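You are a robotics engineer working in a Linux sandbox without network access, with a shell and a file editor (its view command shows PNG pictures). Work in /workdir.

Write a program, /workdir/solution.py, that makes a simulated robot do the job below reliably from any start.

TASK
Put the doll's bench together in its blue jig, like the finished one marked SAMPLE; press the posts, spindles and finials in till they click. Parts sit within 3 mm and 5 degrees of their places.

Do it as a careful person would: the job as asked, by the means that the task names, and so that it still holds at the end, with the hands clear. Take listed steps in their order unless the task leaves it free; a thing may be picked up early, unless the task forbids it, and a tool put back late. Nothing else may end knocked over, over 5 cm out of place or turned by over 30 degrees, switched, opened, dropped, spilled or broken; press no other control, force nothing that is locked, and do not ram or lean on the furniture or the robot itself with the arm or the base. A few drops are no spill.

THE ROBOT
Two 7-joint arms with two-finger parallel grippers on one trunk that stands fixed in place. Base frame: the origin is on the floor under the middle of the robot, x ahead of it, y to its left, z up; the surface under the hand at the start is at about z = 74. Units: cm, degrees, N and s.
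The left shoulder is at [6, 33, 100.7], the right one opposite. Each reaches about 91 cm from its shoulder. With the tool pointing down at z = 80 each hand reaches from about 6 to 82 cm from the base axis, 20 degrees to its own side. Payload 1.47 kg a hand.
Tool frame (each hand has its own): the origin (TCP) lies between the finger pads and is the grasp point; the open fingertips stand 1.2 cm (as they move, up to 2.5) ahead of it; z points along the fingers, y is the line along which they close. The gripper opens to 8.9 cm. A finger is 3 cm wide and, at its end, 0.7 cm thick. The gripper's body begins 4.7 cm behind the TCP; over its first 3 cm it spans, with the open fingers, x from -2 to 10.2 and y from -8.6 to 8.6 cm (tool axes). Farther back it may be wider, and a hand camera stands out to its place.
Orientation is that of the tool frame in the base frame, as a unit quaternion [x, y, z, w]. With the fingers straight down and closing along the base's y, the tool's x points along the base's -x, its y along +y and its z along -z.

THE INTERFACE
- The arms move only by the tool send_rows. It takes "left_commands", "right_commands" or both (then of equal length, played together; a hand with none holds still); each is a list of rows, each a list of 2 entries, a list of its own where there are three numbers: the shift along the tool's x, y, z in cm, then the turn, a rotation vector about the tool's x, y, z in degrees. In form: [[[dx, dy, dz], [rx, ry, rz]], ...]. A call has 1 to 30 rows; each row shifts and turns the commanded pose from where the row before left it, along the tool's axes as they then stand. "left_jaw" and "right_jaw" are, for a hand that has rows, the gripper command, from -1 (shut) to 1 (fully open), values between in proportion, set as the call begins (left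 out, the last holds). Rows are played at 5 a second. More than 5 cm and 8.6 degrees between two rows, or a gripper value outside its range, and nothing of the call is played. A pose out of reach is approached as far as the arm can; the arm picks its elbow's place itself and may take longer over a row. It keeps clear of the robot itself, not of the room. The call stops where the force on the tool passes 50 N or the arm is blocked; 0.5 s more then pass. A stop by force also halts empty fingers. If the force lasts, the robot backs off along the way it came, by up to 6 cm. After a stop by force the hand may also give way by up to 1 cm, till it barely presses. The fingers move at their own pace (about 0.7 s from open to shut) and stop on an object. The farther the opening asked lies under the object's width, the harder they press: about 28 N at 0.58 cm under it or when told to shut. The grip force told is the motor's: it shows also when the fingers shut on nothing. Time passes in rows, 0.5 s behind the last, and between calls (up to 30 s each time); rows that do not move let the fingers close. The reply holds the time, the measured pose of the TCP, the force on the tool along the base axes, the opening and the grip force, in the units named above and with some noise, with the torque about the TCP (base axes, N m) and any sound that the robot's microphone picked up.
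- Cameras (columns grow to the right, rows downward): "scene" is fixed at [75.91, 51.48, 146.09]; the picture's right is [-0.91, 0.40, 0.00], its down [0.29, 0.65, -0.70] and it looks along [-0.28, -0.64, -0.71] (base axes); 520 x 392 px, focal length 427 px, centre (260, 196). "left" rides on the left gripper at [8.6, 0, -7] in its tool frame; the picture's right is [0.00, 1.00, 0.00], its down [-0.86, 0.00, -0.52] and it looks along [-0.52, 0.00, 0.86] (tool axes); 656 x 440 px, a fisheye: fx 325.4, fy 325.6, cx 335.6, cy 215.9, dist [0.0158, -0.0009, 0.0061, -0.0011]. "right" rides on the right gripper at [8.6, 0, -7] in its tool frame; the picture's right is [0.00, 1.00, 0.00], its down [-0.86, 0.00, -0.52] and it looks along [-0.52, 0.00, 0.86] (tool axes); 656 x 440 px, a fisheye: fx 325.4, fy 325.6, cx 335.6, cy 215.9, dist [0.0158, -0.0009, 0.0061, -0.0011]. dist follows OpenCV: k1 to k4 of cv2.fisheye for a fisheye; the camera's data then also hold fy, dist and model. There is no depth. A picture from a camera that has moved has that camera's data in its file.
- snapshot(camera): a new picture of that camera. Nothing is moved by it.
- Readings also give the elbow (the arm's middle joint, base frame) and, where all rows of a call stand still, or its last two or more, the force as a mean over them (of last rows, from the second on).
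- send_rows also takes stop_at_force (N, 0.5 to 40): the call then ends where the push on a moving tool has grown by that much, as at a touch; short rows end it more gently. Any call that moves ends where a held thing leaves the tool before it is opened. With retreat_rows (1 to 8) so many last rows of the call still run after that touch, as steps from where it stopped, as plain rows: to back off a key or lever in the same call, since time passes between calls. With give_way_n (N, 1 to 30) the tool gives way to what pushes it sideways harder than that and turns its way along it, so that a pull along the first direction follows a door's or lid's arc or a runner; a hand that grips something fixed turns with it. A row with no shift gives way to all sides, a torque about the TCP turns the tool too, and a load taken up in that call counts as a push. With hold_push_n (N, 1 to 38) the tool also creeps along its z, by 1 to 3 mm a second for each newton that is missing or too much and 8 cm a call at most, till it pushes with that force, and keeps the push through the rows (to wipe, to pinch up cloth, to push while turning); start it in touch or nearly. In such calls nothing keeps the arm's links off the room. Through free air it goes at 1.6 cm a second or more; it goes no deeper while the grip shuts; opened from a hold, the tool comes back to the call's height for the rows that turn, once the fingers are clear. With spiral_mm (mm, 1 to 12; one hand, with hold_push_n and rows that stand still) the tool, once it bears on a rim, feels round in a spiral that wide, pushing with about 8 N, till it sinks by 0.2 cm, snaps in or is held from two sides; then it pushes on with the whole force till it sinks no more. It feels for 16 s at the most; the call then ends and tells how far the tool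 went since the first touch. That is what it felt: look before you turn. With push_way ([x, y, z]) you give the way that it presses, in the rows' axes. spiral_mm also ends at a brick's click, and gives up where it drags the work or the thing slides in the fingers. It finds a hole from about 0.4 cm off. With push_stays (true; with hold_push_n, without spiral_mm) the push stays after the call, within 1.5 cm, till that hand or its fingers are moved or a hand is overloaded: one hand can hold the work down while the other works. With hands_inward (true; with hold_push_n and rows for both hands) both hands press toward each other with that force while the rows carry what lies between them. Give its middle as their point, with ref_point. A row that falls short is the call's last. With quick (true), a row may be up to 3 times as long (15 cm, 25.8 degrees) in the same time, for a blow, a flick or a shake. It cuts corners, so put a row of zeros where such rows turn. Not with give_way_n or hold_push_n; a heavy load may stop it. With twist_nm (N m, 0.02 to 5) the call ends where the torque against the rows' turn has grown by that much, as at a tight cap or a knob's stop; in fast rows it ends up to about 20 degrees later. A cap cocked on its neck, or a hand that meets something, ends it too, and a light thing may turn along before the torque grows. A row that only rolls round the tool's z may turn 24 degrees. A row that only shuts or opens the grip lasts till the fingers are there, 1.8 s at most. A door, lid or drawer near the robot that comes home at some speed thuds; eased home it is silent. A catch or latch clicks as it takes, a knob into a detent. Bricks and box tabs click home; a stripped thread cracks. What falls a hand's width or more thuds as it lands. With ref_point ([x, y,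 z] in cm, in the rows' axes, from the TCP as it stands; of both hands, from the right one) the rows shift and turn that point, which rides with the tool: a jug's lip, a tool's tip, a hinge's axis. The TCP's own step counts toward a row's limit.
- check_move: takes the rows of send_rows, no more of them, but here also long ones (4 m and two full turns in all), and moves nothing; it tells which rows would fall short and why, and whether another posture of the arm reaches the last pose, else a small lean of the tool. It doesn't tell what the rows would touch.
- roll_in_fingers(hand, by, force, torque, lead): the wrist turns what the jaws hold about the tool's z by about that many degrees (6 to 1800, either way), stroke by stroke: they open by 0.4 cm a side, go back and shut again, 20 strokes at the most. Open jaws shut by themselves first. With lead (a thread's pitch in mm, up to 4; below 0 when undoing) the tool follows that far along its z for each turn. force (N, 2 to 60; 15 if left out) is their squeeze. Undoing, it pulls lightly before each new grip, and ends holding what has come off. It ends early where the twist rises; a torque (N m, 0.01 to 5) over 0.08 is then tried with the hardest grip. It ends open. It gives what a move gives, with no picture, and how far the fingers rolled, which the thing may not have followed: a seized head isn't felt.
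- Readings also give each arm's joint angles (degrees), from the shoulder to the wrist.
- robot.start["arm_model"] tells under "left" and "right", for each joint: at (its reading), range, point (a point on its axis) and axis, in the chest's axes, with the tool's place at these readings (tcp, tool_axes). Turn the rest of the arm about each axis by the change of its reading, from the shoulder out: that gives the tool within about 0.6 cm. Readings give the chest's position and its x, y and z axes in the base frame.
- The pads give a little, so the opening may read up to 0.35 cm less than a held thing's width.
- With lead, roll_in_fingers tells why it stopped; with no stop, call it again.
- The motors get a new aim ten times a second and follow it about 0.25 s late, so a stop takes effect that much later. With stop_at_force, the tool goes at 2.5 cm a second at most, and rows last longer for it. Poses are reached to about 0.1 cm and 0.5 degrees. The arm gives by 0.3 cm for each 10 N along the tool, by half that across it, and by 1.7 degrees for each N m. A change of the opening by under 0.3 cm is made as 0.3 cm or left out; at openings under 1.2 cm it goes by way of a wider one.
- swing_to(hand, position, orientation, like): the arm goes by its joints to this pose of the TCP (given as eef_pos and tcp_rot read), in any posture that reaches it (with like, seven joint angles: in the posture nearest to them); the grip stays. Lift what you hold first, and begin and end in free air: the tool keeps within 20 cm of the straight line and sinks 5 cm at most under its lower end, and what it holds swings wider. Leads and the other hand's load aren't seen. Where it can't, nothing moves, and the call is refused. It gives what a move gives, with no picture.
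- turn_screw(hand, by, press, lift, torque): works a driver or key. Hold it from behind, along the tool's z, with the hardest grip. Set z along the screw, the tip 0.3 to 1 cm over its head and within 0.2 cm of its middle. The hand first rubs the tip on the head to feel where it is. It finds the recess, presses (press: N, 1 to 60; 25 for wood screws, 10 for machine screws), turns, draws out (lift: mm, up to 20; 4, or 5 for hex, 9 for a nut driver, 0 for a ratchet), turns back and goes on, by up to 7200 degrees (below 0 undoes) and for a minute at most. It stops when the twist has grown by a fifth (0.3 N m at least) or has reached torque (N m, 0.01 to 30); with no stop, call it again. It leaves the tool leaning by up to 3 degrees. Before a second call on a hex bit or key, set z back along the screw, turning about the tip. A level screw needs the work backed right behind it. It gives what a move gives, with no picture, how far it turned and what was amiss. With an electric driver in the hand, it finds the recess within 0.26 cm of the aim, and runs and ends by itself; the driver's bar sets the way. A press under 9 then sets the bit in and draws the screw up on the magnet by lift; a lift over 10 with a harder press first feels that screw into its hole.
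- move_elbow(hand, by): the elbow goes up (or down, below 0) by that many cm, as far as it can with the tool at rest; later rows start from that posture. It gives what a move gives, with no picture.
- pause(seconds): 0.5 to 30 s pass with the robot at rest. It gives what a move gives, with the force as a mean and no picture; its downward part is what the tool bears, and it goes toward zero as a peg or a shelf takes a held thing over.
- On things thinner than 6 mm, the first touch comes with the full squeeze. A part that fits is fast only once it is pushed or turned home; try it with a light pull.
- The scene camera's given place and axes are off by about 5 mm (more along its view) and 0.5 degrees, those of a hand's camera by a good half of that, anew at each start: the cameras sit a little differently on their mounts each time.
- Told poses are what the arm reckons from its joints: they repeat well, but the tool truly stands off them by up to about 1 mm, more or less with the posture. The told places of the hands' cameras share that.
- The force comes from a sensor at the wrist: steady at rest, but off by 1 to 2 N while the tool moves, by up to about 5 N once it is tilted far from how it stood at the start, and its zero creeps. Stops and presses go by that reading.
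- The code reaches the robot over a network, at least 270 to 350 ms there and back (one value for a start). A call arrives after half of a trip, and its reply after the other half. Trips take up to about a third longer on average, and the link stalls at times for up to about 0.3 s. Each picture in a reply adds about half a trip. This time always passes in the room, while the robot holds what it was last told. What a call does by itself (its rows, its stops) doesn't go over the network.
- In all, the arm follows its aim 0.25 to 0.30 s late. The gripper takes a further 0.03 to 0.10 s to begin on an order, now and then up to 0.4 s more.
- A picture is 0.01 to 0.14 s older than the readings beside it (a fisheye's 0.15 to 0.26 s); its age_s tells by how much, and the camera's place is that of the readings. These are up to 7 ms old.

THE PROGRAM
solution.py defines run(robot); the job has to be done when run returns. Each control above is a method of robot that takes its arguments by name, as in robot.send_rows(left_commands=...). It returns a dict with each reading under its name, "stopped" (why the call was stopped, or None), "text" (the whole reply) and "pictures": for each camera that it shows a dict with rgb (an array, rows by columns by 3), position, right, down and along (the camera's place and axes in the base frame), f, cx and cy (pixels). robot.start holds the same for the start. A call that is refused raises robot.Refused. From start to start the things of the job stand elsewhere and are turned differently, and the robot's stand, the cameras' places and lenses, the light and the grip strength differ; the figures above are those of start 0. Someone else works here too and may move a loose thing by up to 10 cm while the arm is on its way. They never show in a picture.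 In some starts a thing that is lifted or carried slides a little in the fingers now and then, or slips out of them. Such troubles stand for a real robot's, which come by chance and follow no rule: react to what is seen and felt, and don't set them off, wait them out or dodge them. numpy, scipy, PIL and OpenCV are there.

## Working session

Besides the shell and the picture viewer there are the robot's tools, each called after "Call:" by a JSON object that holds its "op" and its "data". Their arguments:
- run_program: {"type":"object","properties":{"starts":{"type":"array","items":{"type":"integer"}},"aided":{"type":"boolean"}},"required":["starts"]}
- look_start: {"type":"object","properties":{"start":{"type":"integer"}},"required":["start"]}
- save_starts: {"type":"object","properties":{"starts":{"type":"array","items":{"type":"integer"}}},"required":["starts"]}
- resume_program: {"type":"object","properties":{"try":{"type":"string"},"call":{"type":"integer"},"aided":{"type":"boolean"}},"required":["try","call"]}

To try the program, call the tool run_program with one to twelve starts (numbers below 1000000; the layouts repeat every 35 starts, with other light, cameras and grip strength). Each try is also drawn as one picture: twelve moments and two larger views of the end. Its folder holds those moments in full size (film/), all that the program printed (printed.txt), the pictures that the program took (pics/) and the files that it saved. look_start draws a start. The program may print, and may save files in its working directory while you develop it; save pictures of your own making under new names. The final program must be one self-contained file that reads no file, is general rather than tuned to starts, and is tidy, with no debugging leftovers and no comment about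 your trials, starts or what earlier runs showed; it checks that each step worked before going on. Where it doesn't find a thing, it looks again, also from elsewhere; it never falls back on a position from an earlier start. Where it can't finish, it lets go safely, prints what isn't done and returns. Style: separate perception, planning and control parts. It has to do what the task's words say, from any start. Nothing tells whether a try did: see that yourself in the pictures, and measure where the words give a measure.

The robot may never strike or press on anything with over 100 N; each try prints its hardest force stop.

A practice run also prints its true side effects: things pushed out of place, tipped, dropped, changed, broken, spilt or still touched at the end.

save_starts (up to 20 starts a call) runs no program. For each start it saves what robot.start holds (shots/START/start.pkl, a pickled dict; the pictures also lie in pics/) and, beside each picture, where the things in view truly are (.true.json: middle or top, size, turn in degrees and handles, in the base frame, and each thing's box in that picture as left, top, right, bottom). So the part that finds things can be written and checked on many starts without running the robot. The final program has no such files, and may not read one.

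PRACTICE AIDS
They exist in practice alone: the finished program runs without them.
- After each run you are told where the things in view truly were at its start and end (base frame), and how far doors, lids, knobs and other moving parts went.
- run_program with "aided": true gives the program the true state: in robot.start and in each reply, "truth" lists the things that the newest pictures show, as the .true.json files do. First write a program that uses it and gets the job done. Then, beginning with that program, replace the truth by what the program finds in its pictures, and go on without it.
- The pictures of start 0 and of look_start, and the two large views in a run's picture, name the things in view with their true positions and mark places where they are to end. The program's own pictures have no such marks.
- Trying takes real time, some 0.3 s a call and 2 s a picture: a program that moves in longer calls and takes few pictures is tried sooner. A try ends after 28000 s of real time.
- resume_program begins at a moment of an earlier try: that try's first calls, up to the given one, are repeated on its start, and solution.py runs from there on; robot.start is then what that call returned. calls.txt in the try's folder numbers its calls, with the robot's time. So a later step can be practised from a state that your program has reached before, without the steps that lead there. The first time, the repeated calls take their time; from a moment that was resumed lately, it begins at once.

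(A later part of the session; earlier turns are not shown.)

```bash
cd /workdir && cat src/c1_plan.py src/c2_grasp.py
```

```text
# ======================================================================================
# Planning
# ======================================================================================

WRIST_BACK, WRIST_OFFSET = 24.7, 7.6    # from the TCP back to the wrist, and across to joint 6
STRETCH = 63.9                          # longest usable span from shoulder to joint 6
ARM_RADIUS = 6.0
CAMERA_PLACE = np.array([8.6, 0, -7])   # in the tool frame
CAMERA_AXES = np.array([[0, 1, 0], [-0.86, 0, -0.52], [-0.52, 0, 0.86]]).T     # right, down, along
SIGHT = 24.0                            # angle from the tool's z at which the camera sees best
AZIMUTHS = np.arange(-180, 180, 15)
ROLL_LIMIT = 148.0                      # beyond this angle of joint 7 the arm throws its elbow


class Chain:
    """Kinematics of one arm, for many poses at once."""

    def __init__(self, model, chest, chest_axes):
        axes = np.array(chest_axes, float).T
        self.rest = np.radians(model["at"])
        self.low, self.high = np.radians(model["range"]).T + np.radians([[5], [-5]])
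        self.points = np.array(model["point"]) @ axes.T + chest
        self.axes = unit(np.array(model["axis"]) @ axes.T)
        self.tcp = axes @ model["tcp"] + chest
        self.tool = Rotation.from_matrix(axes @ np.array(model["tool_axes"]).T).as_matrix()
        self.shoulder = self.points[0]
        self.skews = [np.cross(np.eye(3), axis) for axis in self.axes]
        self.shunned = []   # tool poses at which something has just gone wrong

    def shun(self, frame):
        self.shunned = [frame, *self.shunned[:2]]

    def forward(self, joints):
        """TCP positions and rotations, and a point on and the direction of each joint's axis."""
        count = len(joints)
        rotation, offset = np.tile(np.eye(3), (count, 1, 1)), np.zeros((count, 3))
        points, axes = np.zeros((2, count, 7, 3))
        for j, skew in enumerate(self.skews):
            points[:, j] = rotation @ self.points[j] + offset
            axes[:, j] = rotation @ self.axes[j]
            angle = (joints[:, j] - self.rest[j])[:, None, None]
            rotation = rotation @ (np.eye(3) + np.sin(angle) * skew
                                   + (1 - np.cos(angle)) * (skew @ skew))
            offset = points[:, j] - rotation @ self.points[j]
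        return rotation @ self.tcp + offset, rotation @ self.tool, points, axes

    def descend(self, poses, joints, rounds, elbow_freedom=1.0):
        """Damped least squares from the given joints: the joints reached and the misses."""
        weight = np.array([1, 1, elbow_freedom, 1, 1, 1, 1])
        for _ in range(rounds):
            position, rotation, points, axes = self.forward(joints)
            twist = Rotation.from_matrix(poses[:, :3, :3] @ rotation.transpose(0, 2, 1))
            miss = np.hstack([(poses[:, :3, 3] - position) / 30, twist.as_rotvec()])
            slopes = np.concatenate([np.cross(axes, position[:, None] - points) / 30, axes], 2)
            slopes = slopes * weight[:, None]
            gram = slopes.transpose(0, 2, 1) @ slopes + 5e-4 * np.eye(6)
            step = (slopes @ np.linalg.solve(gram, miss[..., None]))[..., 0] * weight
            step *= np.minimum(1, 0.4 / np.maximum(np.abs(step).max(1, keepdims=True), 1e-9))
            joints = np.clip(joints + step, self.low, self.high)
        return joints, 30 * np.linalg.norm(miss, axis=1)

    def span(self, poses):
        """Shortest distance from the shoulder to joint 6 with the tool at these poses."""
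        along = poses[..., :3, 2]
        to_shoulder = self.shoulder - poses[..., :3, 3] + WRIST_BACK * along
        across = to_shoulder - (to_shoulder * along).sum(-1, keepdims=True) * along
        return np.linalg.norm(to_shoulder - WRIST_OFFSET * unit(across), axis=-1)

    def postures(self, poses):
        """An elbow-up posture for each pose and its strain (infinite where there is none)."""
        poses = np.asarray(poses)
        joints, strain = np.zeros((len(poses), 7)), np.full(len(poses), np.inf)
        span = self.span(poses)
        near = np.flatnonzero(span < STRETCH)
        if not len(near):
            return joints, strain
        wrist = poses[near, :3, 3] - WRIST_BACK * poses[near, :3, 2] - self.shoulder
        seeds = np.tile(np.radians([0, 20, 0, 100, 0, 50, 0]), (3, len(near), 1))
        seeds[..., 0] = np.arctan2(wrist[:, 1], wrist[:, 0]) * np.sign(self.axes[0, 2])
        seeds[..., 6] = np.radians([[-110], [0], [110]])
        found, miss = self.descend(np.tile(poses[near], (3, 1, 1)), seeds.reshape(-1, 7), 26, 0.3)
        size = np.degrees(np.abs(found))
        cost = (size[:, 6] / 150) ** 4 + (size[:, 4] / 110) ** 4 + (size[:, 2] / 40) ** 2
        cost += np.maximum(size[:, 3] - 145, 0) / 20
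        cost[(miss > 0.3) | (size[:, 6] > ROLL_LIMIT) | (size[:, 4] > 130)] = np.inf
        best = cost.reshape(3, -1).argmin(0) * len(near) + np.arange(len(near))
        joints[near] = found[best]
        strain[near] = cost[best] + (np.maximum(span[near] - 58, 0) / 5) ** 2
        return joints, strain

    def follows(self, joints, path, obstacles):
        """Whether the arm, starting from these joints, keeps to the path with its wrist in range."""
        postures = [joints]
        roll = max(abs(joints[6]) + 0.05, np.radians(ROLL_LIMIT + 6))
        for frame in path:
            (joints,), (miss,) = self.descend(frame[None], joints[None], 4)
            if miss > 0.3:
                (joints,), (miss,) = self.descend(frame[None], joints[None], 16)
            if miss > 0.8 or abs(joints[6]) > roll or abs(joints[4]) > np.radians(150):
                return False
            postures.append(joints)
        room = self.elbow_room(np.array(postures), obstacles)
        return room.min() >= min(room[0] - 0.5, 0)

    def elbow_room(self, joints, obstacles):
        """For each posture, how far the arm from the elbow to the wrist keeps off the obstacles."""
        points = self.forward(joints)[2]
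        arm = points[:, 3:4] + (points[:, 5:6] - points[:, 3:4]) * np.linspace(0, 1, 6)[:, None]
        return np.min([solid.distances(arm) for solid in obstacles], (0, 2)) - ARM_RADIUS

    def drawn_in(self, frame):
        """The pose, moved level towards the shoulder until it is within reach."""
        inward = unit((self.shoulder - frame[:3, 3]) * [1, 1, 0])
        for _ in range(6):
            frame = shifted(frame, inward * max(self.span(frame) - STRETCH + 0.3, 0))
        return frame


def box_skin(low, high, spacing, margin=0.0):
    """Points (x, y, z, margin) all over the faces of a box."""
    counts = [max(2, int(np.ceil((b - a) / spacing)) + 1) for a, b in zip(low, high)]
    index = np.indices(counts).reshape(3, -1).T
    index = index[((index == 0) | (index == np.array(counts) - 1)).any(1)]
    points = low + index / (np.array(counts) - 1) * np.subtract(high, low)
    return np.column_stack([points, np.full(len(points), margin)])


def fingertip(gap):
    """How far the fingertips stand ahead of the TCP at this opening."""
    return np.sqrt(5.5 ** 2 - (gap / 2 - 0.9) ** 2) - 3.0


def gripper_skin(gap):
    """Balls (x, y, z, radius) in the tool frame that cover the gripper and its camera."""
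    tip, pad = fingertip(gap), gap / 2
    knuckle = np.linspace([0, pad + 1.0, tip - 4.6, 1.0],
                          [0, 5.2 + 0.35 * gap, -4.3 - 0.3 * gap, 1.1], 5)
    finger = np.vstack([box_skin([-1.55, pad, tip - 1.0], [1.55, pad + 0.75, tip], 0.65),
                        box_skin([-1.55, pad, tip - 5.0], [1.55, pad + 1.5, tip - 1.0], 0.8),
                        knuckle + [0.6, 0, 0, 0], knuckle - [0.6, 0, 0, 0]])
    return np.vstack([finger, finger * [1, -1, 1, 1],
                      box_skin([-1.6, -4.6, -10], [2.7, 4.6, -5.5], 1.3, 1.0),
                      box_skin([-2.3, -3.6, -16], [2.3, 3.6, -10], 2.2, 1.9),
                      [[-4.3, y, z, 2.0] for y in (-1, 1) for z in (-9.3, -11.8)],
                      [[9.6, 0, -8.5, 2.7], [6.5, 0, -10.8, 1.6]],
                      [[0, 0, -18, 5.6], [0, 0, -22, 5.6], [0, 0, -26, 6.5]]])


def part_skin(shape, hold):
    """Balls in the tool frame that cover a held part."""
    if isinstance(shape, Block):
        balls = box_skin(-shape.half, shape.half, 1.2)
    else:
        heights = np.arange(0.3, shape.length, 0.5)
        balls = np.column_stack([heights[:, None] * Z, shape.radius_at(heights)])
    return np.column_stack([place(inverse(hold), balls[:, :3]), balls[:, 3]])


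def finger_solids(tool, gap):
    """Boxes round the fingers and the gripper's body, for telling what they hide."""
    tip, solids = fingertip(gap), [Solid(tool @ pose([0, 0, -7.5]), np.array([3.4, 6.0, 3.0]))]
    for side in (-1, 1):
        for middle, half in (([0, gap / 2 + 0.45, tip - 2.5], [1.6, 0.45, 2.55]),
                             ([0, gap / 2 + 0.85, tip - 3.0], [1.6, 0.75, 2.05]),
                             ([0, gap / 2 + 3.0, tip - 5.6], [1.7, 2.9, 1.7])):
            solids.append(Solid(tool @ pose(np.multiply(middle, [1, side, 1])), np.array(half)))
    return solids


def gripper_solids(tool, gap):
    """What a gripper, its camera and the wrist take up."""
    return [Solid.capsule(*place(tool, [-WRIST_BACK * Z, -16 * Z]), ARM_RADIUS),
            Solid.capsule(*place(tool, [[9.6, 0, -8.5], [5, 0, -11]]), 2.7), *finger_solids(tool, gap)]


def arm_solids(chain, joints, tool, gap):
    """What an arm and its gripper take up."""
    corners = [*chain.forward(joints[None])[2][0, [1, 3, 5]], place(tool, -WRIST_BACK * Z)]
    return [Solid.capsule(a, b, ARM_RADIUS) for a, b in zip(corners, corners[1:])] + gripper_solids(tool, gap)


def clearances(poses, skin, obstacles):
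    """For each tool pose, the least distance from the balls of the skin to any obstacle, up to 3."""
    def placed(frames, points):
        return points @ frames[:, :3, :3].transpose(0, 2, 1) + frames[:, None, :3, 3]

    poses = np.asarray(poses)
    least = np.full(len(poses), 3.0)
    cells, owners = np.unique(skin[:, :3] // 6, axis=0, return_inverse=True)
    clusters = [skin[owners.ravel() == k] for k in range(len(cells))]
    middles = np.array([balls[:, :3].mean(0) for balls in clusters])
    sizes = [(np.linalg.norm(balls[:, :3] - middle, axis=1) + balls[:, 3]).max()
             for balls, middle in zip(clusters, middles)]
    middles = placed(poses, middles)
    for solid in obstacles:
        near = solid.distances(middles) - sizes < least[:, None]
        for k in np.flatnonzero(near.any(0)):
            which, balls = near[:, k], clusters[k]
            room = solid.distances(placed(poses[which], balls[:, :3])) - balls[:, 3]
            least[which] = np.minimum(least[which], room.min(1))
    return least


def rate(chain, poses, skin, obstacles, least=0.2, rises=(0.0,)):
    """What each tool pose costs in strain and tight fit; infinite where it can't be taken.

    The poses must also be open to the arm when raised by each of the rises.
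    """
    poses = np.asarray(poses)
    costs = np.zeros(len(poses))
    for frame in chain.shunned:
        costs += 2 * (norm(poses[:, :3, 3] - frame[:3, 3]) < 7) * (turn_angles(poses, frame) < 25)
    raised = [poses + (pose(Z * rise) - pose()) for rise in rises]
    for frames in raised:
        costs[chain.span(frames) >= STRETCH] = np.inf
    for frames in raised:
        live = np.flatnonzero(np.isfinite(costs))
        room = clearances(frames[live], skin, obstacles)
        costs[live] += np.where(room >= least, 0.5 / (np.maximum(room, 0) + 0.2), np.inf) / len(rises)
    for frames in raised[:1] + raised[1:][-1:]:
        live = np.flatnonzero(np.isfinite(costs))
        joints, strain = chain.postures(frames[live])
        strain[chain.elbow_room(joints, obstacles) < 1.5] = np.inf
        costs[live] += strain / min(len(rises), 2)
    return costs


def cheapest(costs, count):
    """Indices of the lowest finite costs."""
    return [k for k in np.argsort(costs)[:count] if np.isfinite(costs[k])]


def viewpoints(target, tilts, distances):
    """Tool poses whose camera sees the target, from all round at these tilts from plumb."""
    poses = []
    for azimuth, tilt, reach in product(AZIMUTHS, tilts, distances):
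        eye = target - reach * pointing(azimuth, tilt)[:, 2]
        for rotation in (pointing(azimuth, tilt - SIGHT), pointing(azimuth + 180, -tilt - SIGHT)):
            poses.append(pose(eye - rotation @ CAMERA_PLACE, rotation))
    return np.array(poses)


def sight_lines(poses, points):
    """For each tool pose: its camera's place, and the rays from there to each of the points."""
    eyes = (poses[:, :3, :3] @ CAMERA_PLACE + poses[:, :3, 3])[:, None]
    return eyes, points - eyes


def in_sight(poses, gap, points, blockers, backdrops=()):
    """For each tool pose, the share of the points that its camera has in the picture and in the open.

    Points in line with one of the backdrops would not stand out, and don't count.
    """
    eyes, rays = sight_lines(poses, points)
    local = rays @ poses[:, :3, :3]
    seen = (np.abs(unit(local) @ CAMERA_AXES - Z) < [0.75, 0.52, 0.6]).all(-1)
    for solid in finger_solids(pose(), gap):
        seen &= ~solid.hides(CAMERA_PLACE, CAMERA_PLACE + local)
    for solid in blockers:
        seen &= ~solid.hides(eyes, points)
    for solid in backdrops:
        seen &= ~solid.hides(eyes, points + 12 * unit(rays))
    return seen.mean(1)


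def wrist_turns(start, goal, count):
    """The two ways of turning the tool from one rotation to another, the shorter first."""
    tilts, spins = [], []
    for rotation in (start, goal):
        tilt = turn_onto(-Z, rotation[:, 2])
        tilts.append(turn_vector(tilt))
        spins.append(bearing(-(tilt.T @ rotation)[:, 0]))
    short = (spins[1] - spins[0] + 180) % 360 - 180
    for spin in (short, short - np.copysign(360, short)):
        steps = max(count, int((abs(spin) + np.linalg.norm(tilts[1] - tilts[0])) / 7.5) + 1)
        yield [turn(tilts[0] + (tilts[1] - tilts[0]) * t) @ pointing(spins[0] + spin * t)
               for t in np.arange(steps + 1) / steps]


def routes(chain, start, goal):
    """Paths from start to goal: straight, then over the top, then backing out and in as well."""
    count = int(distance(start, goal)[0] / 4) + 1
    turns = list(wrist_turns(start[:3, :3], goal[:3, :3], count))
    for backs, rotations in product(((0, 0), (12, 0), (0, 12), (12, 12)), turns):
        out, into = (shifted(end, -back * end[:3, 2] * [1, 1, 0]) for end, back in zip((start, goal), backs))
        if any(back and end[2, 2] < -0.9 for end, back in zip((start, goal), backs)):
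            continue
        top = max(start[2, 3], goal[2, 3])
        for first, last in [(start[2, 3], goal[2, 3])] + [(top + up,) * 2 for up in (0, 3, 6, 10, 15, 21)]:
            line = np.linspace([*out[:2, 3], first], [*into[:2, 3], last], len(rotations))
            path = [start]
            for corner in [out, *(chain.drawn_in(pose(*p)) for p in zip(line, rotations)), into, goal]:
                if max(distance(path[-1], corner)) > 1e-3:
                    path += between(path[-1], corner)
            yield path


def find_route(chain, joints, start, goal, skin, obstacles):
    """Poses that lead from start to goal clear of the obstacles, or None; close ones if it is tight."""
    ends, tight = clearances([start, goal], skin, obstacles), None
    for path in routes(chain, start, goal) if ends[1] > 0 else ():
        fine = np.array([start] + [p for a, b in zip(path, path[1:]) for p in between(a, b, 1.5, 4)])
        moved = np.transpose([norm(fine[:, :3, 3] - end[:3, 3]) + turn_angles(fine, end) / 10
                              for end in (start, goal)])
        wanted = (ends - 0.15 + 0.12 * np.maximum(moved - 4, 0)).min(1)
        room = clearances(fine, skin, obstacles)
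        roomy, passable = ((room >= np.minimum(wanted, most)).all() for most in (2.0, 0.8))
        if (roomy or passable and not tight) and chain.follows(joints, path[1:], obstacles):
            if roomy:
                return path[1:]
            tight = list(fine[1:])
    return tight
# ======================================================================================
# Planning: where the parts go, and how to hold them
# ======================================================================================

APPROACH = 3.5      # height from which a hand comes down on a part
HOVER = 2.0         # height over its hole at which a part arrives
MEETING_PLACES = np.array([[50.0, 0, 104], [60.0, 0, 104]])     # where parts change hands
ENTRY = 0.35        # how deep a peg has to be in its hole before it is let go


@dataclass(eq=False)
class Spot:
    """A part's place in the jig's frame, and how deep it goes in."""
    shape: object
    frame: np.ndarray
    depth: float
    base: tuple             # the shapes by which the place is told
    clicks: bool = False

    def frames(self, bench):
        """The poses in which the part fits."""
        spins = {SEAT: [0], RAIL: [0, 180]}.get(self.shape, AZIMUTHS)
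        return np.array([bench @ self.frame @ pose(rotation=turn(Z * spin)) for spin in spins])

    def nearest(self, bench, frame):
        """The pose in which the part fits with the least turn from the one that it has."""
        if isinstance(self.shape, Block):
            return min(self.frames(bench), key=lambda own: distance(own, frame)[1])
        return pose(place(bench, self.frame[:3, 3]),
                    turn_onto(frame[:3, 2], bench[:3, 2]) @ frame[:3, :3])

    def mating_points(self):
        """Where, in the part's frame, it first meets what it goes into or onto."""
        if isinstance(self.shape, Lathe):
            return np.zeros((1, 3))
        return self.shape.bottom[[0, -1]] * [1, 1, 0] - Z * self.shape.half[2]


BACK = (SEAT, POST, SPINDLE, RAIL)
STAGES = {
    LEG: [Spot(LEG, pose([x, y, -1.35]), 3.05, (JIG,)) for x, y in LEG_SPOTS],
    SEAT: [Spot(SEAT, pose([0, 0, 7.3]), 1.05, (JIG, LEG))],
    POST: [Spot(POST, pose([x, 1.9, 7.05]), 1.05, BACK, True) for x, _ in BACK_SPOTS[::6]],
    SPINDLE: [Spot(SPINDLE, pose([x, 1.9, 7.05]), 1.05, BACK, True) for x, _ in BACK_SPOTS[1:6]],
    RAIL: [Spot(RAIL, pose([0, 1.9, 16.4]), 0.85, BACK)],
    FINIAL: [Spot(FINIAL, pose([x, 1.9, 16.9]), 0.8, BACK[1:], True) for x, _ in BACK_SPOTS[::6]],
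}
SPOTS = [spot for spots in STAGES.values() for spot in spots]


class Grip(NamedTuple):
    hold: np.ndarray    # the tool's pose in the part's frame
    width: float        # where the fingers meet the part
    opening: float      # with which they come and go
    cost: float


def grip_width(shape):
    if isinstance(shape, Block):
        return 2 * shape.half[1]
    return 2 * shape.radius_at(shape.length - np.linspace(0.5, 2.6, 22)).max()


def lie_of(part):
    """How a part lies, or would lie: (rotation, length, width, height)."""
    if isinstance(part.shape, Lathe):
        return part.shape.lies()[0]
    return max(part.shape.lies(), key=lambda lie: lie[0][2] @ part.frame[2, :3])


def pick_frames(part):
    """The frames of a part that are alike, as far as holding it goes."""
    if isinstance(part.shape, Block):
        return part.frame[None]
    if stands(part):
        return np.array([part.frame @ pose(rotation=turn(Z * spin)) for spin in AZIMUTHS])
    axis = part.frame[:3, 2]
    return pose(part.frame[:3, 3], axes_from(np.cross(Z, axis), axis))[None]


def floor_hold(shape, lie, anchor, rotation, opening, lift=0.1, inset=1.1):
    """The hold on a lying part that has the lowest fingertip corner just above the floor.

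    The anchor, which comes between the pads near that corner, and the tool's rotation are given
    with x along the part, z up and the origin in its middle.
    """
    up = rotation[2]
    corner = [-1.55 * np.sign(up[0]), -(opening / 2 + 0.75) * np.sign(up[1]), fingertip(opening)]
    at = X * -inset * np.clip(4 * up[0], -1, 1)
    at[2] = (anchor[2] + up @ (corner - at) + lie[3] / 2 - lift) / up[2]
    return pose(shape.middle, lie[0].T) @ pose(anchor - rotation @ at, rotation)


def working_grips(shape, standing=False):
    """Grips in which a part can be put in its place, if it stands or lies the right way up."""
    width, lie = grip_width(shape), shape.lies()[0]
    opening = width + 1.2
    if standing:
        leans = {25: 0, 10: 0.1, 40: 0.6, 55: 1.6, -10: 0.4, -25: 0.8, -40: 1.3, -55: 1.8, -70: 2.4}
        return [Grip(pose(Z * max(shape.length - 1.3, 2.3), pointing(0, lean)) @ pose(-1.5 * Z),
                     width, opening, cost) for lean, cost in leans.items()]
    if isinstance(shape, Block):
        options = [(off, lean, lie[3] - bite, 0.0, abs(off) / 6 + abs(lean) / 40 + 1 / bite)
                   for off, lean in product((0, -2, 2, -4, 4), (0, -15, 15, -30, 30, -42, 42))
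                   for bite in ((1.2, 0.9, 0.6) if shape is SEAT else (2.2,))]
    elif shape is FINIAL:
        options = [(off, lean, 0.1, 0.0, (lean / 8) ** 2)
                   for off, lean in ((1.0, 0), (0.8, -8), (0.7, -12), (0.9, 8))]
    else:
        options = [(2.9, lean, 0.1, 1.1, 1 + abs(lean + 30) / 30) for lean in (0, -15, -30, -45)]
    return [Grip(floor_hold(shape, lie, X * off, rotation, opening, lift, inset), width, opening, cost)
            for off, lean, lift, inset, cost in options
            for rotation in (pointing(0, lean), pointing(180, -lean))]


def carrying_grips(part):
    """Grips that are good enough for moving a part to a handier place."""
    shape, lie, grips = part.shape, lie_of(part), []
    if stands(part):
        return working_grips(shape, True)
    _, length, across, height = lie
    offs = [0.0] if shape is FINIAL else length * np.array([0, -0.15, 0.15, -0.36, 0.36])
    skews = range(-90, 90, 15) if shape is FINIAL else [0]
    lifts = np.arange(0.1, height - 1.0, 0.6) if isinstance(shape, Block) else [0.1]
    tilts, leans = [(0, 1.2), *product(range(-40, 41, 5), [0.7])], range(-45, 46, 15)
    for off, skew, lift, (tilt, play), lean in product(offs, skews, lifts, tilts, leans):
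        rotation = turn(Z * skew) @ turn(X * tilt) @ pointing(0, lean)
        cosine, sine = np.cos(np.radians(tilt)), abs(np.sin(np.radians(tilt)))
        if isinstance(shape, Block):
            unreached = lift + 1.05 * sine
            width, top = across * cosine + (height - unreached) * sine, height
        else:
            width = across + (length - across) * abs(np.sin(np.radians(skew)))
            unreached, top = 0.0, across * (1 + sine) / 2
        opening = round(4 * (width + play)) / 4
        bite = top - lift - (opening / 2 + 0.75 + width / 2) * sine
        cost = 0.6 / max(bite, 0.01) + abs(skew) / 45 + abs(lean) / 40 + abs(tilt) / 15 + 1.2 - play
        cost += length / 4 - abs(off) / 2 if overturned(part) else abs(off) * across / 12
        if bite > 0.25:
            grips += [Grip(floor_hold(shape, lie, X * off + Z * unreached / 2, own, opening, lift),
                           width, opening, cost)
                      for own in (rotation, rotation @ turn(Z * 180))]
    return grips


class Shove(NamedTuple):
    way: np.ndarray
    contact: np.ndarray     # the point of the part that is pushed
    stroke: float
    motion: np.ndarray      # shift and turn of the part, as for the function of that name
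    pivot: np.ndarray

    def frames(self, start):
        """The poses through which the part is expected to go."""
        return np.array([motion(self.motion * share, self.pivot) @ start for share in (0, 0.3, 0.6, 1)])


def shoves(part):
    """The ways of shoving a lying part straight on, or of swinging it round by one end."""
    rotation, length, width, _ = lie_of(part)
    along = unit(part.frame[:3, :3] @ rotation[0] * [1, 1, 0])
    for angle, stroke in product(range(0, 360, 30 if part.shape is FINIAL else 90), (2.5, 5, 9)):
        way, (cosine, sine, _) = turn(Z * angle) @ along, heading(angle)
        contact = part.middle - way * np.hypot(cosine * length, sine * width) / 2
        yield Shove(way, contact, stroke, np.append(way * stroke, 0 * Z), part.middle)
        for off in np.array([-0.35, 0.35]) * length if angle % 180 and stroke < 0.3 * length else ():
            yield Shove(way, contact + along * off, stroke, np.append(0 * Z, Z * sine * stroke / (1.7 * off)),
                        part.middle - 0.7 * off * along)


def shoving_poses(shove, height):
    """Tool poses with the shut fingers ready behind a part of this height, and their costs."""
    finger = box_skin([-1.5, -0.8, -4], [1.5, 0.8, 0], 0.3)[:, :3] + fingertip(0) * Z
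    axes, poses, costs = turn(Z * bearing(shove.way)), [], []
    for spin, ahead, aside in product(range(0, 360, 90), range(-45, 46, 15), range(-60, 61, 20)):
        rotation = turn(X * aside) @ turn(-Y * ahead) @ pointing(spin)
        points = finger @ rotation.T
        middle = points[:, 2].min() - 0.2 + height / 2
        front, low = points[points[:, 2] < middle + height / 2, 0].max(), points[points[:, 2] < middle + 0.1]
        overhang, face = front - low[:, 0].max(), low[low[:, 0] > low[:, 0].max() - 0.25, 1]
        if overhang < 0.45 * height:
            for side in np.linspace(face.min(), face.max(), 7)[1:-1]:
                poses.append(pose(shove.contact, axes) @ pose(-np.array([front + 0.6, side, middle]), rotation))
                costs.append(3 * overhang / height + abs(aside) / 40 + abs(side - face.mean()) + 1 / (np.ptp(face) + 0.4))
    return np.array(poses), np.array(costs)


def backed(tool):
    """The pose from which a hand reaches for a part that the other one holds out."""
    return tool @ pose(-5 * Z)


def grip_costs(chain, frames, grips, obstacles, rises):
    """For each grip (rows) on a part in each of the frames (columns), what the tool's pose costs."""
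    costs = np.zeros((len(grips), len(frames)))
    for opening in {grip.opening for grip in grips}:
        rows = [k for k, grip in enumerate(grips) if grip.opening == opening]
        poses = frames[None] @ np.array([grips[k].hold for k in rows])[:, None]
        costs[rows] = rate(chain, poses.reshape(-1, 4, 4), gripper_skin(opening), obstacles,
                           0.2, rises).reshape(len(rows), -1)
    return costs
```

```bash
cd /workdir && cat src/c3_scene.py src/d_ctl.py
```

```text
class Pickup(NamedTuple):
    cost: float
    hand: object = None
    part: Guess = None
    grip: Grip = None
    tool: np.ndarray = None
    spot: Spot = None       # None if the part is only to be moved

    def __bool__(self):
        return bool(np.isfinite(self.cost))


@dataclass
class Scene:
    """All that is known about the table."""
    bench: np.ndarray = None    # the jig's frame
    room: Room = None
    loose: list = field(default_factory=list)
    placed: list = field(default_factory=list)
    clicked: list = field(default_factory=list)
    doubtful: Spot = None       # counted as placed, but yet to be looked at

    def assembly(self, shapes=(JIG, *STAGES), without=None):
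        """The jig and the parts in it, or those of them that have one of the shapes."""
        members = [(JIG, pose())] + [(spot.shape, spot.frame) for spot in self.placed if spot is not without]
        return Group([member for member in members if member[0] in shapes])

    def open_spots(self, shape):
        return [spot for spot in STAGES[shape] if spot not in self.placed]

    def next_spot(self, shape):
        """The spot whose turn it is, if it is one for this shape."""
        spot = next(spot for spot in SPOTS if spot not in self.placed)
        return spot if spot.shape is shape else None

    def unplace(self, spot):
        self.placed, self.clicked = ([own for own in spots if own is not spot] for spots in (self.placed, self.clicked))
        self.doubtful = None

    def unpressed(self):
        return [spot for spot in self.placed if spot.clicks and spot not in self.clicked]

    def things(self, without=None):
        loose = [solid for part in self.loose if part is not without for solid in part.solids(0.15)]
        return self.assembly().solids(self.bench) + loose

    def obstacles(self, without=None, sunk=0.0):
        return self.room.solids(sunk) + self.things(without)

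    def forecast(self, shape):
        """The scene as it will be when parts of this shape have their turn."""
        earlier = list(STAGES)[:list(STAGES).index(shape)]
        return replace(self, loose=[part for part in self.loose if part.shape not in earlier],
                       placed=[spot for spot in SPOTS if spot.shape in earlier or spot in self.placed])


def place_costs(scene, hand, spot, grips):
    """For each grip (rows) and each way in which the part fits (columns), the cost of placing it."""
    short = spot.depth - ENTRY if spot.shape is FINIAL else 0.0
    return grip_costs(hand.chain, spot.frames(scene.bench), grips, scene.obstacles(),
                      (short, spot.depth + HOVER))


def pick_costs(scene, hand, part, grips):
    obstacles = scene.obstacles(part, 0.25) + ([] if part.shape is FINIAL else part.solids())
    return grip_costs(hand.chain, pick_frames(part), grips, obstacles, (0, 1.2, APPROACH))


def cheapest_pickup(hand, part, grips, costs, spot=None):
    costs = costs + np.array([grip.cost for grip in grips])[:, None]
    row, column = np.unravel_index(costs.argmin(), costs.shape)
    return Pickup(costs.min(), hand, part, grips[row], pick_frames(part)[column] @ grips[row].hold, spot)


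def direct_pickup(scene, hands, parts, spots):
    """Shares the parts out among the spots, and returns the hardest of the pickups that go straight there."""
    best = {pair: Pickup(np.inf) for pair in product(range(len(parts)), range(len(spots)))}
    for hand, standing in product(hands, {stands(part) for part in parts}):
        grips = working_grips(spots[0].shape, standing)
        picks = {n: pick_costs(scene, hand, part, grips) for n, part in enumerate(parts)
                 if stands(part) == standing and not overturned(part)}
        for k, spot in enumerate(spots) if np.isfinite(list(picks.values())).any() else ():
            places = place_costs(scene, hand, spot, grips).min(1, keepdims=True)
            for n, costs in picks.items():
                option = cheapest_pickup(hand, parts[n], grips, costs + places, spot)
                best[n, k] = min(best[n, k], option, key=lambda pickup: pickup.cost)
    table = np.reshape([min(pickup.cost, 50) for pickup in best.values()], (len(parts), -1))
    chosen = [best[pair] for pair in zip(*linear_sum_assignment(table))]
    return max(filter(None, chosen), key=lambda pickup: pickup.cost, default=Pickup(np.inf))


def moving_pickup(scene, hands, parts):
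    """The best way to take one of the parts up at all."""
    options = [Pickup(np.inf)]
    for hand, part in product(hands, parts):
        grips = carrying_grips(part)
        options.append(cheapest_pickup(hand, part, grips, pick_costs(scene, hand, part, grips)))
    return min(options, key=lambda pickup: pickup.cost)


def early_pickup(scene, hands, current):
    """A part that has to be moved before its turn, because the growing bench would hem it in."""
    for part in scene.loose:
        if part.shape is not current and not stands(part):
            future = scene.forecast(part.shape)
            if not direct_pickup(future, hands, [part], scene.open_spots(part.shape)):
                now = moving_pickup(scene, hands, [part])
                if now.cost < moving_pickup(future, hands, [part]).cost - 0.5:
                    return now
    return Pickup(np.inf)


def clearing_pickup(scene, hands, part):
    """The pickup of a neighbour that is all that keeps the hands from a part."""
    for other in scene.loose:
        if other is not part and clearances([part.frame], part_skin(part.shape, pose()), other.solids()) < 2.9:
            without = replace(scene, loose=[own for own in scene.loose if own is not other])
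            pickup = moving_pickup(without, hands, [part]) and moving_pickup(scene, hands, [other])
            if pickup:
                return pickup
    return Pickup(np.inf)


def shoving_plans(scene, hands, part):
    """Ways (cost, hand, its poses before and after) to shove a part to where it can be taken, best first."""
    start, skin = pick_frames(part)[0], part_skin(part.shape, pose())
    fixed = replace(scene, loose=list(filter(stands, scene.loose))).obstacles(sunk=0.45)
    options = [shove for shove in shoves(part) for room in [clearances(shove.frames(start), skin, fixed)]
               if room.min() > min(room[0], 0) - 0.2]
    if not options:
        return []
    frames = np.array([shove.frames(start)[-1] for shove in options])
    grips = sorted(carrying_grips(part), key=lambda grip: grip.cost)[:80]
    others = scene.obstacles(part, 0.1)
    later = np.min([grip_costs(hand.chain, frames, grips, scene.obstacles(part, 0.25), (0, APPROACH))
                    for hand in hands], (0, 1)).clip(0, 12)
    later += norm((frames @ np.append(part.shape.middle, 1))[:, :3] - MEETING_PLACES[0]) / 3
    later -= clearances(frames, skin, scene.room.fixtures + scene.things(part))
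    plans = []
    for k, hand in product(np.argsort(later), hands):
        poses, costs = shoving_poses(options[k], lie_of(part)[3])
        stroke = pose(options[k].way * (options[k].stroke + 0.6)) - pose()
        costs += rate(hand.chain, poses, gripper_skin(0), others + part.solids(), 0.15, (0, 1.5, APPROACH))
        for share in (0.3, 0.6, 1):
            live = np.isfinite(costs)
            costs[live] += rate(hand.chain, poses[live] + share * stroke, gripper_skin(0), others, 0.15) / 3
        plans += [(later[k] + costs[n] / 2, hand, poses[n], poses[n] + stroke) for n in cheapest(costs, 1)]
        if len(plans) > 5:
            break
    return sorted(plans, key=lambda plan: plan[0])


def resting_frames(scene, shape, lie):
    """Poses in which a part would lie free and flat in front of the robot."""
    rotation, length, width, height = lie
    corner = np.array([length / 2 + 1.5, width / 2 + 2.5, 0])
    around, frames = box_skin(-corner, corner, 1.2), []
    for x, y, yaw in product(range(38, 67, 4), range(-36, 37, 6), range(0, 360, 45)):
        frame = pose([x, y, 0], turn(Z * yaw))
        floor = scene.room.floor(place(frame, around[:, :3]))
        if np.ptp(floor) == 0:
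            frames.append(shifted(frame, Z * (floor[0] + height / 2)))
    free = clearances(frames, around, scene.room.fixtures + scene.things()) > 1.5
    return np.array(frames)[free] @ pose(rotation @ -shape.middle, rotation)


def follow_up_costs(scene, hands, shape, frames):
    """What it would cost to take a part from each of these resting poses to its place."""
    best, grips = np.full(len(frames), np.inf), working_grips(shape)
    for hand in hands:
        places = np.min([place_costs(scene, hand, spot, grips).min(1)
                         for spot in scene.open_spots(shape)], 0) + [grip.cost for grip in grips]
        for k in cheapest(places, 6):
            costs = grip_costs(hand.chain, frames, [grips[k]], scene.obstacles(sunk=0.25), (0, APPROACH))
            best = np.minimum(best, places[k] + costs[0])
    return best


def put_down_poses(scene, hand):
    """Where to lay down what the hand holds: tool poses, their costs and the part's frames.

    Where the gripper is in the way, the part is let go a little higher, a rod with one end raised.
    """
    shape, grip, lie = hand.load.shape, hand.load.grip, hand.load.lie
    frames = resting_frames(scene, shape, lie)
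    later = np.minimum(follow_up_costs(scene.forecast(shape), (hand, hand.other), shape, frames), 20)
    later += norm(frames[:, :2, 3] - MEETING_PLACES[0, :2]) / 50
    spins = [0] if isinstance(shape, Block) else [0, 180]
    ways = [(drop, 0) for drop in (0.0, 0.5, 1.0, 1.5)] + [(0, slope) for slope in (15, 30, 45) if shape in RODS]
    options = list(product(np.argsort(later, kind="stable")[:150], spins, ways))
    held = np.array([shifted(frames[k], Z * drop) @ pose(rotation=turn(-Y * slope) @ turn(Z * spin))
                     for k, spin, (drop, slope) in options])
    costs = grip_costs(hand.chain, held, [grip], scene.obstacles(sunk=0.25), (0, APPROACH))[0]
    costs += [later[k] + 6 * drop + slope / 8 for k, _, (drop, slope) in options]
    return held @ grip.hold, costs, [frames[k] for k, _, _ in options]


def poking_poses(scene, hand, points, leans, edge, obstacles=()):
    """Tool poses with the middle or the lower edge of the shut fingertips on the points, and costs."""
    options = list(product(points, leans, AZIMUTHS))
    poses = np.array([pose(point, pointing(azimuth, lean))
                      @ pose([-1.55 * edge * np.sign(lean), 0, -fingertip(0)])
                      for point, lean, azimuth in options])
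    costs = rate(hand.chain, poses, gripper_skin(0), scene.obstacles(), 0.2, (0.8, HOVER))
    if obstacles:
        costs[clearances(poses, gripper_skin(0), obstacles) < 1.5] = np.inf
    return poses, costs + [(lean / (30 if edge else 12)) ** 2 for _, lean, _ in options]


def pressing_plans(scene, hands, spot):
    """Ways (cost, hand, its pose, the other hand's pose or None) to press a part in, best first.

    A push beyond the legs would tip the bench, so the other hand then holds down its far end.
    """
    top = place(scene.bench @ spot.frame, Z * (spot.shape.length + 0.2))
    x = spot.frame[0, 3]
    y, z = (1.9, 17.7) if spot.shape is FINIAL else (-0.8, 8.1)
    rests = place(scene.bench, [[-np.sign(x) * off, y, z] for off in (4, 6.5)])
    plans = []
    for hand in hands:
        poses, costs = poking_poses(scene, hand, [top], range(-30, 31, 10), False)
        if abs(x) < LEG_SPOTS[-1][0]:
            plans += [(costs[k], hand, poses[k], None) for k in cheapest(costs, 3)]
            continue
        away = unit(top - rests[0])
        for k in cheapest(costs + poses[:, :3, 2] @ away - poses[:, :3, 0] @ away / 2, 5):
            arm = arm_solids(hand.chain, hand.chain.postures(poses[[k]])[0][0], poses[k], 0)
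            holds, more = poking_poses(scene, hand.other, rests, range(-45, 46, 15), True, arm)
            plans += [(costs[k] + more[n], hand, poses[k], holds[n]) for n in cheapest(more, 1)]
    return sorted(plans, key=lambda plan: plan[0])


def sight_costs(scene, spot, part, poses, gap, blockers):
    """For each tool pose, how badly its camera would see a part go into its spot, and the bench."""
    heights = np.linspace(0.2, part.solids()[0].half[2], 4)
    points = place(part.frame, np.vstack([spot.mating_points() + Z * height for height in heights]))
    marks = np.vstack([place(solid.frame, box_skin(-solid.half - 0.2, solid.half + 0.2, 4)[:, :3])
                       for solid in scene.assembly({JIG, SEAT, RAIL} & set(spot.base)).solids(scene.bench)])
    row = Group([(other.shape, other.frame) for other in scene.placed if other.frame[2, 3] == spot.frame[2, 3]])
    blockers = blockers + scene.things()
    return (5 * (1 - in_sight(poses, gap, points, blockers, row.solids(scene.bench, 0.6)))
            + 0.6 / (0.15 + in_sight(poses, gap, marks, blockers + part.solids())))


def hand_over_plans(scene, hand):
    """Ways (cost, the load's frame, grip) in which the other hand can take the load, best first."""
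    shape, hold, taker, obstacles = hand.load.shape, hand.load.grip.hold, hand.other, scene.obstacles()
    turns = product(range(0, 360, 30), range(-90, 91, 30), range(0, 360, 30))
    rotations = [turn(Z * yaw) @ turn(Y * pitch) @ turn(X * roll) for yaw, pitch, roll in turns]
    frames = np.array([pose(middle - rotation @ shape.middle, rotation)
                       for middle, rotation in product(MEETING_PLACES, rotations)])
    frames = frames[(frames @ hold)[:, 2, 2] < 0.1]
    giving = rate(hand.chain, frames @ hold, hand.skin(), obstacles, 2.0)
    frames, giving = frames[np.isfinite(giving)], giving[np.isfinite(giving)]
    grips = [grip for grip in working_grips(shape) if clearances(
        [grip.hold, backed(grip.hold)], gripper_skin(grip.opening + 1.5), gripper_solids(hold, hand.gap + 2)).min() > 1]
    if not grips or not len(frames):
        return []
    later = np.min([place_costs(scene.forecast(shape), taker, spot, grips).min(1)
                    for spot in scene.open_spots(shape)], 0).clip(0, 10) + [grip.cost for grip in grips]
    plans = []
    for k in cheapest(later, 8):
        tools, skin = frames @ grips[k].hold, gripper_skin(grips[k].opening)
        costs = later[k] + giving + rate(taker.chain, tools, skin, obstacles, 2.0) + 2 * tools[:, 2, 2]
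        for n in cheapest(costs, 3):
            arm = arm_solids(hand.chain, hand.chain.postures([frames[n] @ hold])[0][0], frames[n] @ hold, hand.gap)
            if np.isfinite(rate(taker.chain, [tools[n], backed(tools[n])], skin, arm, 0.8)).all():
                plans.append((costs[n], frames[n], grips[k]))
    return sorted(plans, key=lambda plan: plan[0])
# ======================================================================================
# Control
# ======================================================================================

FULL_OPENING = 8.9
STILL = [[0.0, 0.0, 0.0], [0.0, 0.0, 0.0]]


class Setback(Exception):
    """A step did not work out, and may be tried again after a new look."""


class Load(NamedTuple):
    """What a hand holds."""
    shape: object
    grip: Grip
    lie: tuple          # how it is to lie, should it be put down
    spot: Spot          # None if it is only being moved

    @property
    def overturned(self):
        return overturned(Guess(self.shape, pose(rotation=self.lie[0])))


class Hand:
    """One arm with its gripper and camera."""

    def __init__(self, robot, side):
        start = robot.start
        self.robot, self.side = robot, side
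        self.chain = Chain(start["arm_model"][side], np.array(start["chest position"]),
                           start["chest axes"])
        self.camera = Camera()
        self.other = None           # the other hand
        self.load = None
        self.clicked = False
        self.outward = np.sign(self.chain.shoulder[1])
        self.rest = pose(self.chain.shoulder + [50, 22 * self.outward, 0], pointing(150 * self.outward))
        self._read(start)
        self.aim = self.pose        # the commanded pose, from which the next row counts

    def _read(self, reply):
        def reading(name):
            return np.array(reply[f"{self.side}_{name}"], float)
        self.pose = pose(reading("eef_pos"), Rotation.from_quat(reading("tcp_rot")).as_matrix())
        self.joints = np.radians(reading("joint angles"))
        self.gap = float(reading("finger_gap"))
        self.force = reading("contact_force")
        self.clicked |= any(sound in str(reply.get("heard")) for sound in ("snap", "click"))

    def _send(self, path, gap, options):
        """Plays at most 30 poses as rows; returns why the call was stopped, or None."""
        frames = [self.aim] + path
        steps = [inverse(a) @ b for a, b in zip(frames, path)]
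        rows = [[s[:3, 3].round(5).tolist(), turn_vector(s[:3, :3]).round(5).tolist()] for s in steps]
        if gap is not None:
            options = {**options, f"{self.side}_jaw": float(np.clip(2 * gap / FULL_OPENING - 1, -1, 1))}
        reply = self.robot.send_rows(**{f"{self.side}_commands": rows}, **options)
        self._read(reply)
        stopped = reply["stopped"]
        self.aim = path[-1]
        if stopped and "row's line" in stopped:
            fine = [p for a, b in zip(frames, path) for p in [a] + between(a, b, 0.02)]
            self.aim = min(fine, key=lambda p: np.linalg.norm(p[:3, 3] - self.pose[:3, 3]))
        elif stopped:
            self.aim = self.pose
        TRACE(self, reply, path, options)
        if self.load and ("held thing left" in str(stopped) or self.gap < 0.45):
            name, self.load = self.load.shape.name, None
            raise Setback(f"the {name} slipped out of the fingers")
        return stopped

    def play(self, path, gap=None, **options):
        for first in range(0, len(path), 30):
            stopped = self._send(path[first:first + 30], gap, options)
            if stopped:
                return stopped
        return None

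    def is_at(self, frame, leeway=1.0):
        return (np.array(distance(self.pose, frame)) < np.array([0.35, 1.3]) * leeway).all()

    def go(self, path, exact=True):
        """Follows a path through free air; if exact, it makes sure of having arrived."""
        goal = path[-1]
        stopped = self.play(path + [goal])
        if not stopped and not self.is_at(goal):
            stopped = self.play([goal] * 3)
        if not stopped and not self.is_at(goal) and self.is_at(goal, 6):
            self.aim = self.pose
            stopped = self.play(between(self.pose, goal, 1.0) + [goal] * 2)
        if stopped:
            raise Setback(f"the {self.side} hand was stopped: {stopped}")
        if not self.is_at(goal, 1.5):
            self.aim = self.pose
            if exact:
                raise Setback(f"the {self.side} hand fell short of its aim")

    def line(self, goal, step=4.5):
        self.go(between(self.aim, goal, step))

    def touch(self, goal, force, step=0.4):
        """Moves straight to the goal, but no farther than to a touch; True if it touched."""
        return bool(self.play(between(self.aim, goal, step), stop_at_force=force))

    def rise(self, height):
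        self.line(shifted(self.aim, Z * height), 1.2)

    def settle(self, goal, points):
        """Comes down to the goal, again and again till the points (tool frame) are truly there."""
        aim = goal
        for _ in range(5):
            above = shifted(aim, 1.2 * Z)
            if self.play(between(self.aim, above, 1.0, 4) + between(above, aim, 0.25) + [aim]):
                raise Setback(f"the {self.side} hand met something")
            misses = (place(goal, points) - place(self.pose, points)) * [1, 1, 0]
            if np.linalg.norm(misses, axis=1).max() < 0.045:
                break
            aim = shifted(aim, misses.mean(0))
            if len(points) > 1:
                aim[:3, :3] = goal[:3, :3] @ self.pose[:3, :3].T @ aim[:3, :3]

    def push(self, most):
        """Pushes straight down by steps, till something clicks or the force has grown by so much."""
        tip = fingertip(0) * Z
        spot, unloaded = place(self.pose, tip), self.force[2]
        for _ in range(16):
            drift = (place(self.pose, tip) - spot) * [1, 1, 0]
            goal = shifted(self.aim, -0.45 * Z - np.clip(0.7 * drift, -0.15, 0.15))
            stopped = self.play(between(self.aim, goal, 0.25) + [goal] * 2)
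            NOTE("push", self.force - Z * unloaded, place(self.pose, tip) - spot, self.clicked)
            if stopped or self.clicked or self.force[2] - unloaded > most or place(self.pose, tip)[2] < spot[2] - 0.9:
                break

    def bear_down(self, force):
        """Pushes downward with this force until the hand is moved again."""
        self.play([self.aim] * 8, hold_push_n=force, push_way=(-self.aim[2, :3]).tolist(), push_stays=True)
        self.aim = self.pose

    def grip(self, gap):
        if gap == 0 or abs(gap - self.gap) > 0.3:
            self.play([self.aim], gap)

    def prepare(self, gap, obstacles):
        """Sets the opening of the empty fingers, at the rest if they have no room for that here."""
        swept = np.vstack([gripper_skin(opening) for opening in np.linspace(self.gap, gap, 6)])
        if abs(gap - self.gap) > 0.3 and clearances([self.pose], swept, obstacles + self.other.solids()) < 0.5:
            self.park(obstacles)
        self.grip(gap)

    def take(self, load):
        """Shuts the fingers on a part, and makes sure by their gap that they have it."""
        self.grip(0)
        if not min(load.grip.width, grip_width(load.shape)) - 0.4 < self.gap < load.grip.width + 0.4:
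            self.grip(load.grip.opening)
            raise Setback(f"the fingers did not shut on the {load.shape.name} as they should")
        self.load = load

    def release(self):
        opening, self.load = self.load.grip.opening, None
        self.play([self.aim], opening + 0.2)

    def held(self):
        """Where the load is taken to be."""
        return Guess(self.load.shape, self.pose @ inverse(self.load.grip.hold))

    def look(self):
        """A new picture from this hand's camera."""
        picture = self.robot.snapshot(camera=self.side)["pictures"][self.side]
        view = View(picture, self.camera, finger_solids(self.pose, self.gap) + self.other.solids(False))
        KEEP(self, picture, view)
        return view

    def swing(self, goal, joints):
        """Goes to the pose by the joints, into the posture nearest to the given one."""
        self._read(self.robot.swing_to(
            hand=self.side, position=goal[:3, 3].tolist(), like=np.degrees(joints).tolist(),
            orientation=Rotation.from_matrix(goal[:3, :3]).as_quat().tolist()))
        self.aim = goal if self.is_at(goal) else self.pose

    def solids(self, with_load=True):
        load = self.held().solids() if self.load and with_load else []
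        return arm_solids(self.chain, self.joints, self.pose, self.gap) + load

    def skin(self):
        load = [part_skin(self.load.shape, self.load.grip.hold)] if self.load else []
        return np.vstack([gripper_skin(self.gap), *load])

    def visit(self, poses, costs, obstacles, exact=True):
        """Goes to the cheapest of the poses to which there is a way; returns its index, or None."""
        for k in cheapest(costs, 6):
            path = find_route(self.chain, self.joints, self.aim, poses[k], self.skin(),
                              obstacles + self.other.solids())
            if path is not None:
                self.go(path or [poses[k]], exact)
                return k
        return None

    def travel(self, goal, obstacles):
        """Goes to the pose round the obstacles and the other arm, if need be by way of its rest."""
        if self.visit([goal], [0], obstacles) is None:
            self.park(obstacles)
            if self.visit([goal], [0], obstacles) is None:
                raise Setback(f"no way was found for the {self.side} hand")

    def stand_aside(self, obstacles):
        """Takes a load out of the other hand's way, but keeps it low and well over the table."""
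        poses = np.array([pose([x, 34 * self.outward, z], turn(Z * azimuth) @ self.aim[:3, :3])
                          for x, z, azimuth in product((46, 56), (90, 97), AZIMUTHS)])
        costs = rate(self.chain, poses, self.skin(), obstacles, 2.5) + turn_angles(poses, self.aim) / 100
        if self.visit(poses, costs + poses[:, 2, 3] / 10, obstacles, False) is None:
            self.park(obstacles)

    def park(self, obstacles):
        """Goes to rest beside the work, with the elbow up and the wrist unwound."""
        joints = self.chain.postures([self.rest])[0][0]
        if not self.is_at(self.rest, 3) and self.visit([self.rest], [0], obstacles) is None:
            aside = [self.chain.drawn_in(pose(self.rest[:3, 3] + [x, 0, 6], self.aim[:3, :3])) for x in (0, -12)]
            if self.visit(aside, [0, 1], obstacles) is None:
                raise Setback(f"the {self.side} hand found no way back")
        if not self.is_at(self.rest, 3) or np.abs(self.joints - joints).max() > np.radians(40):
            self.swing(self.rest, joints)
```

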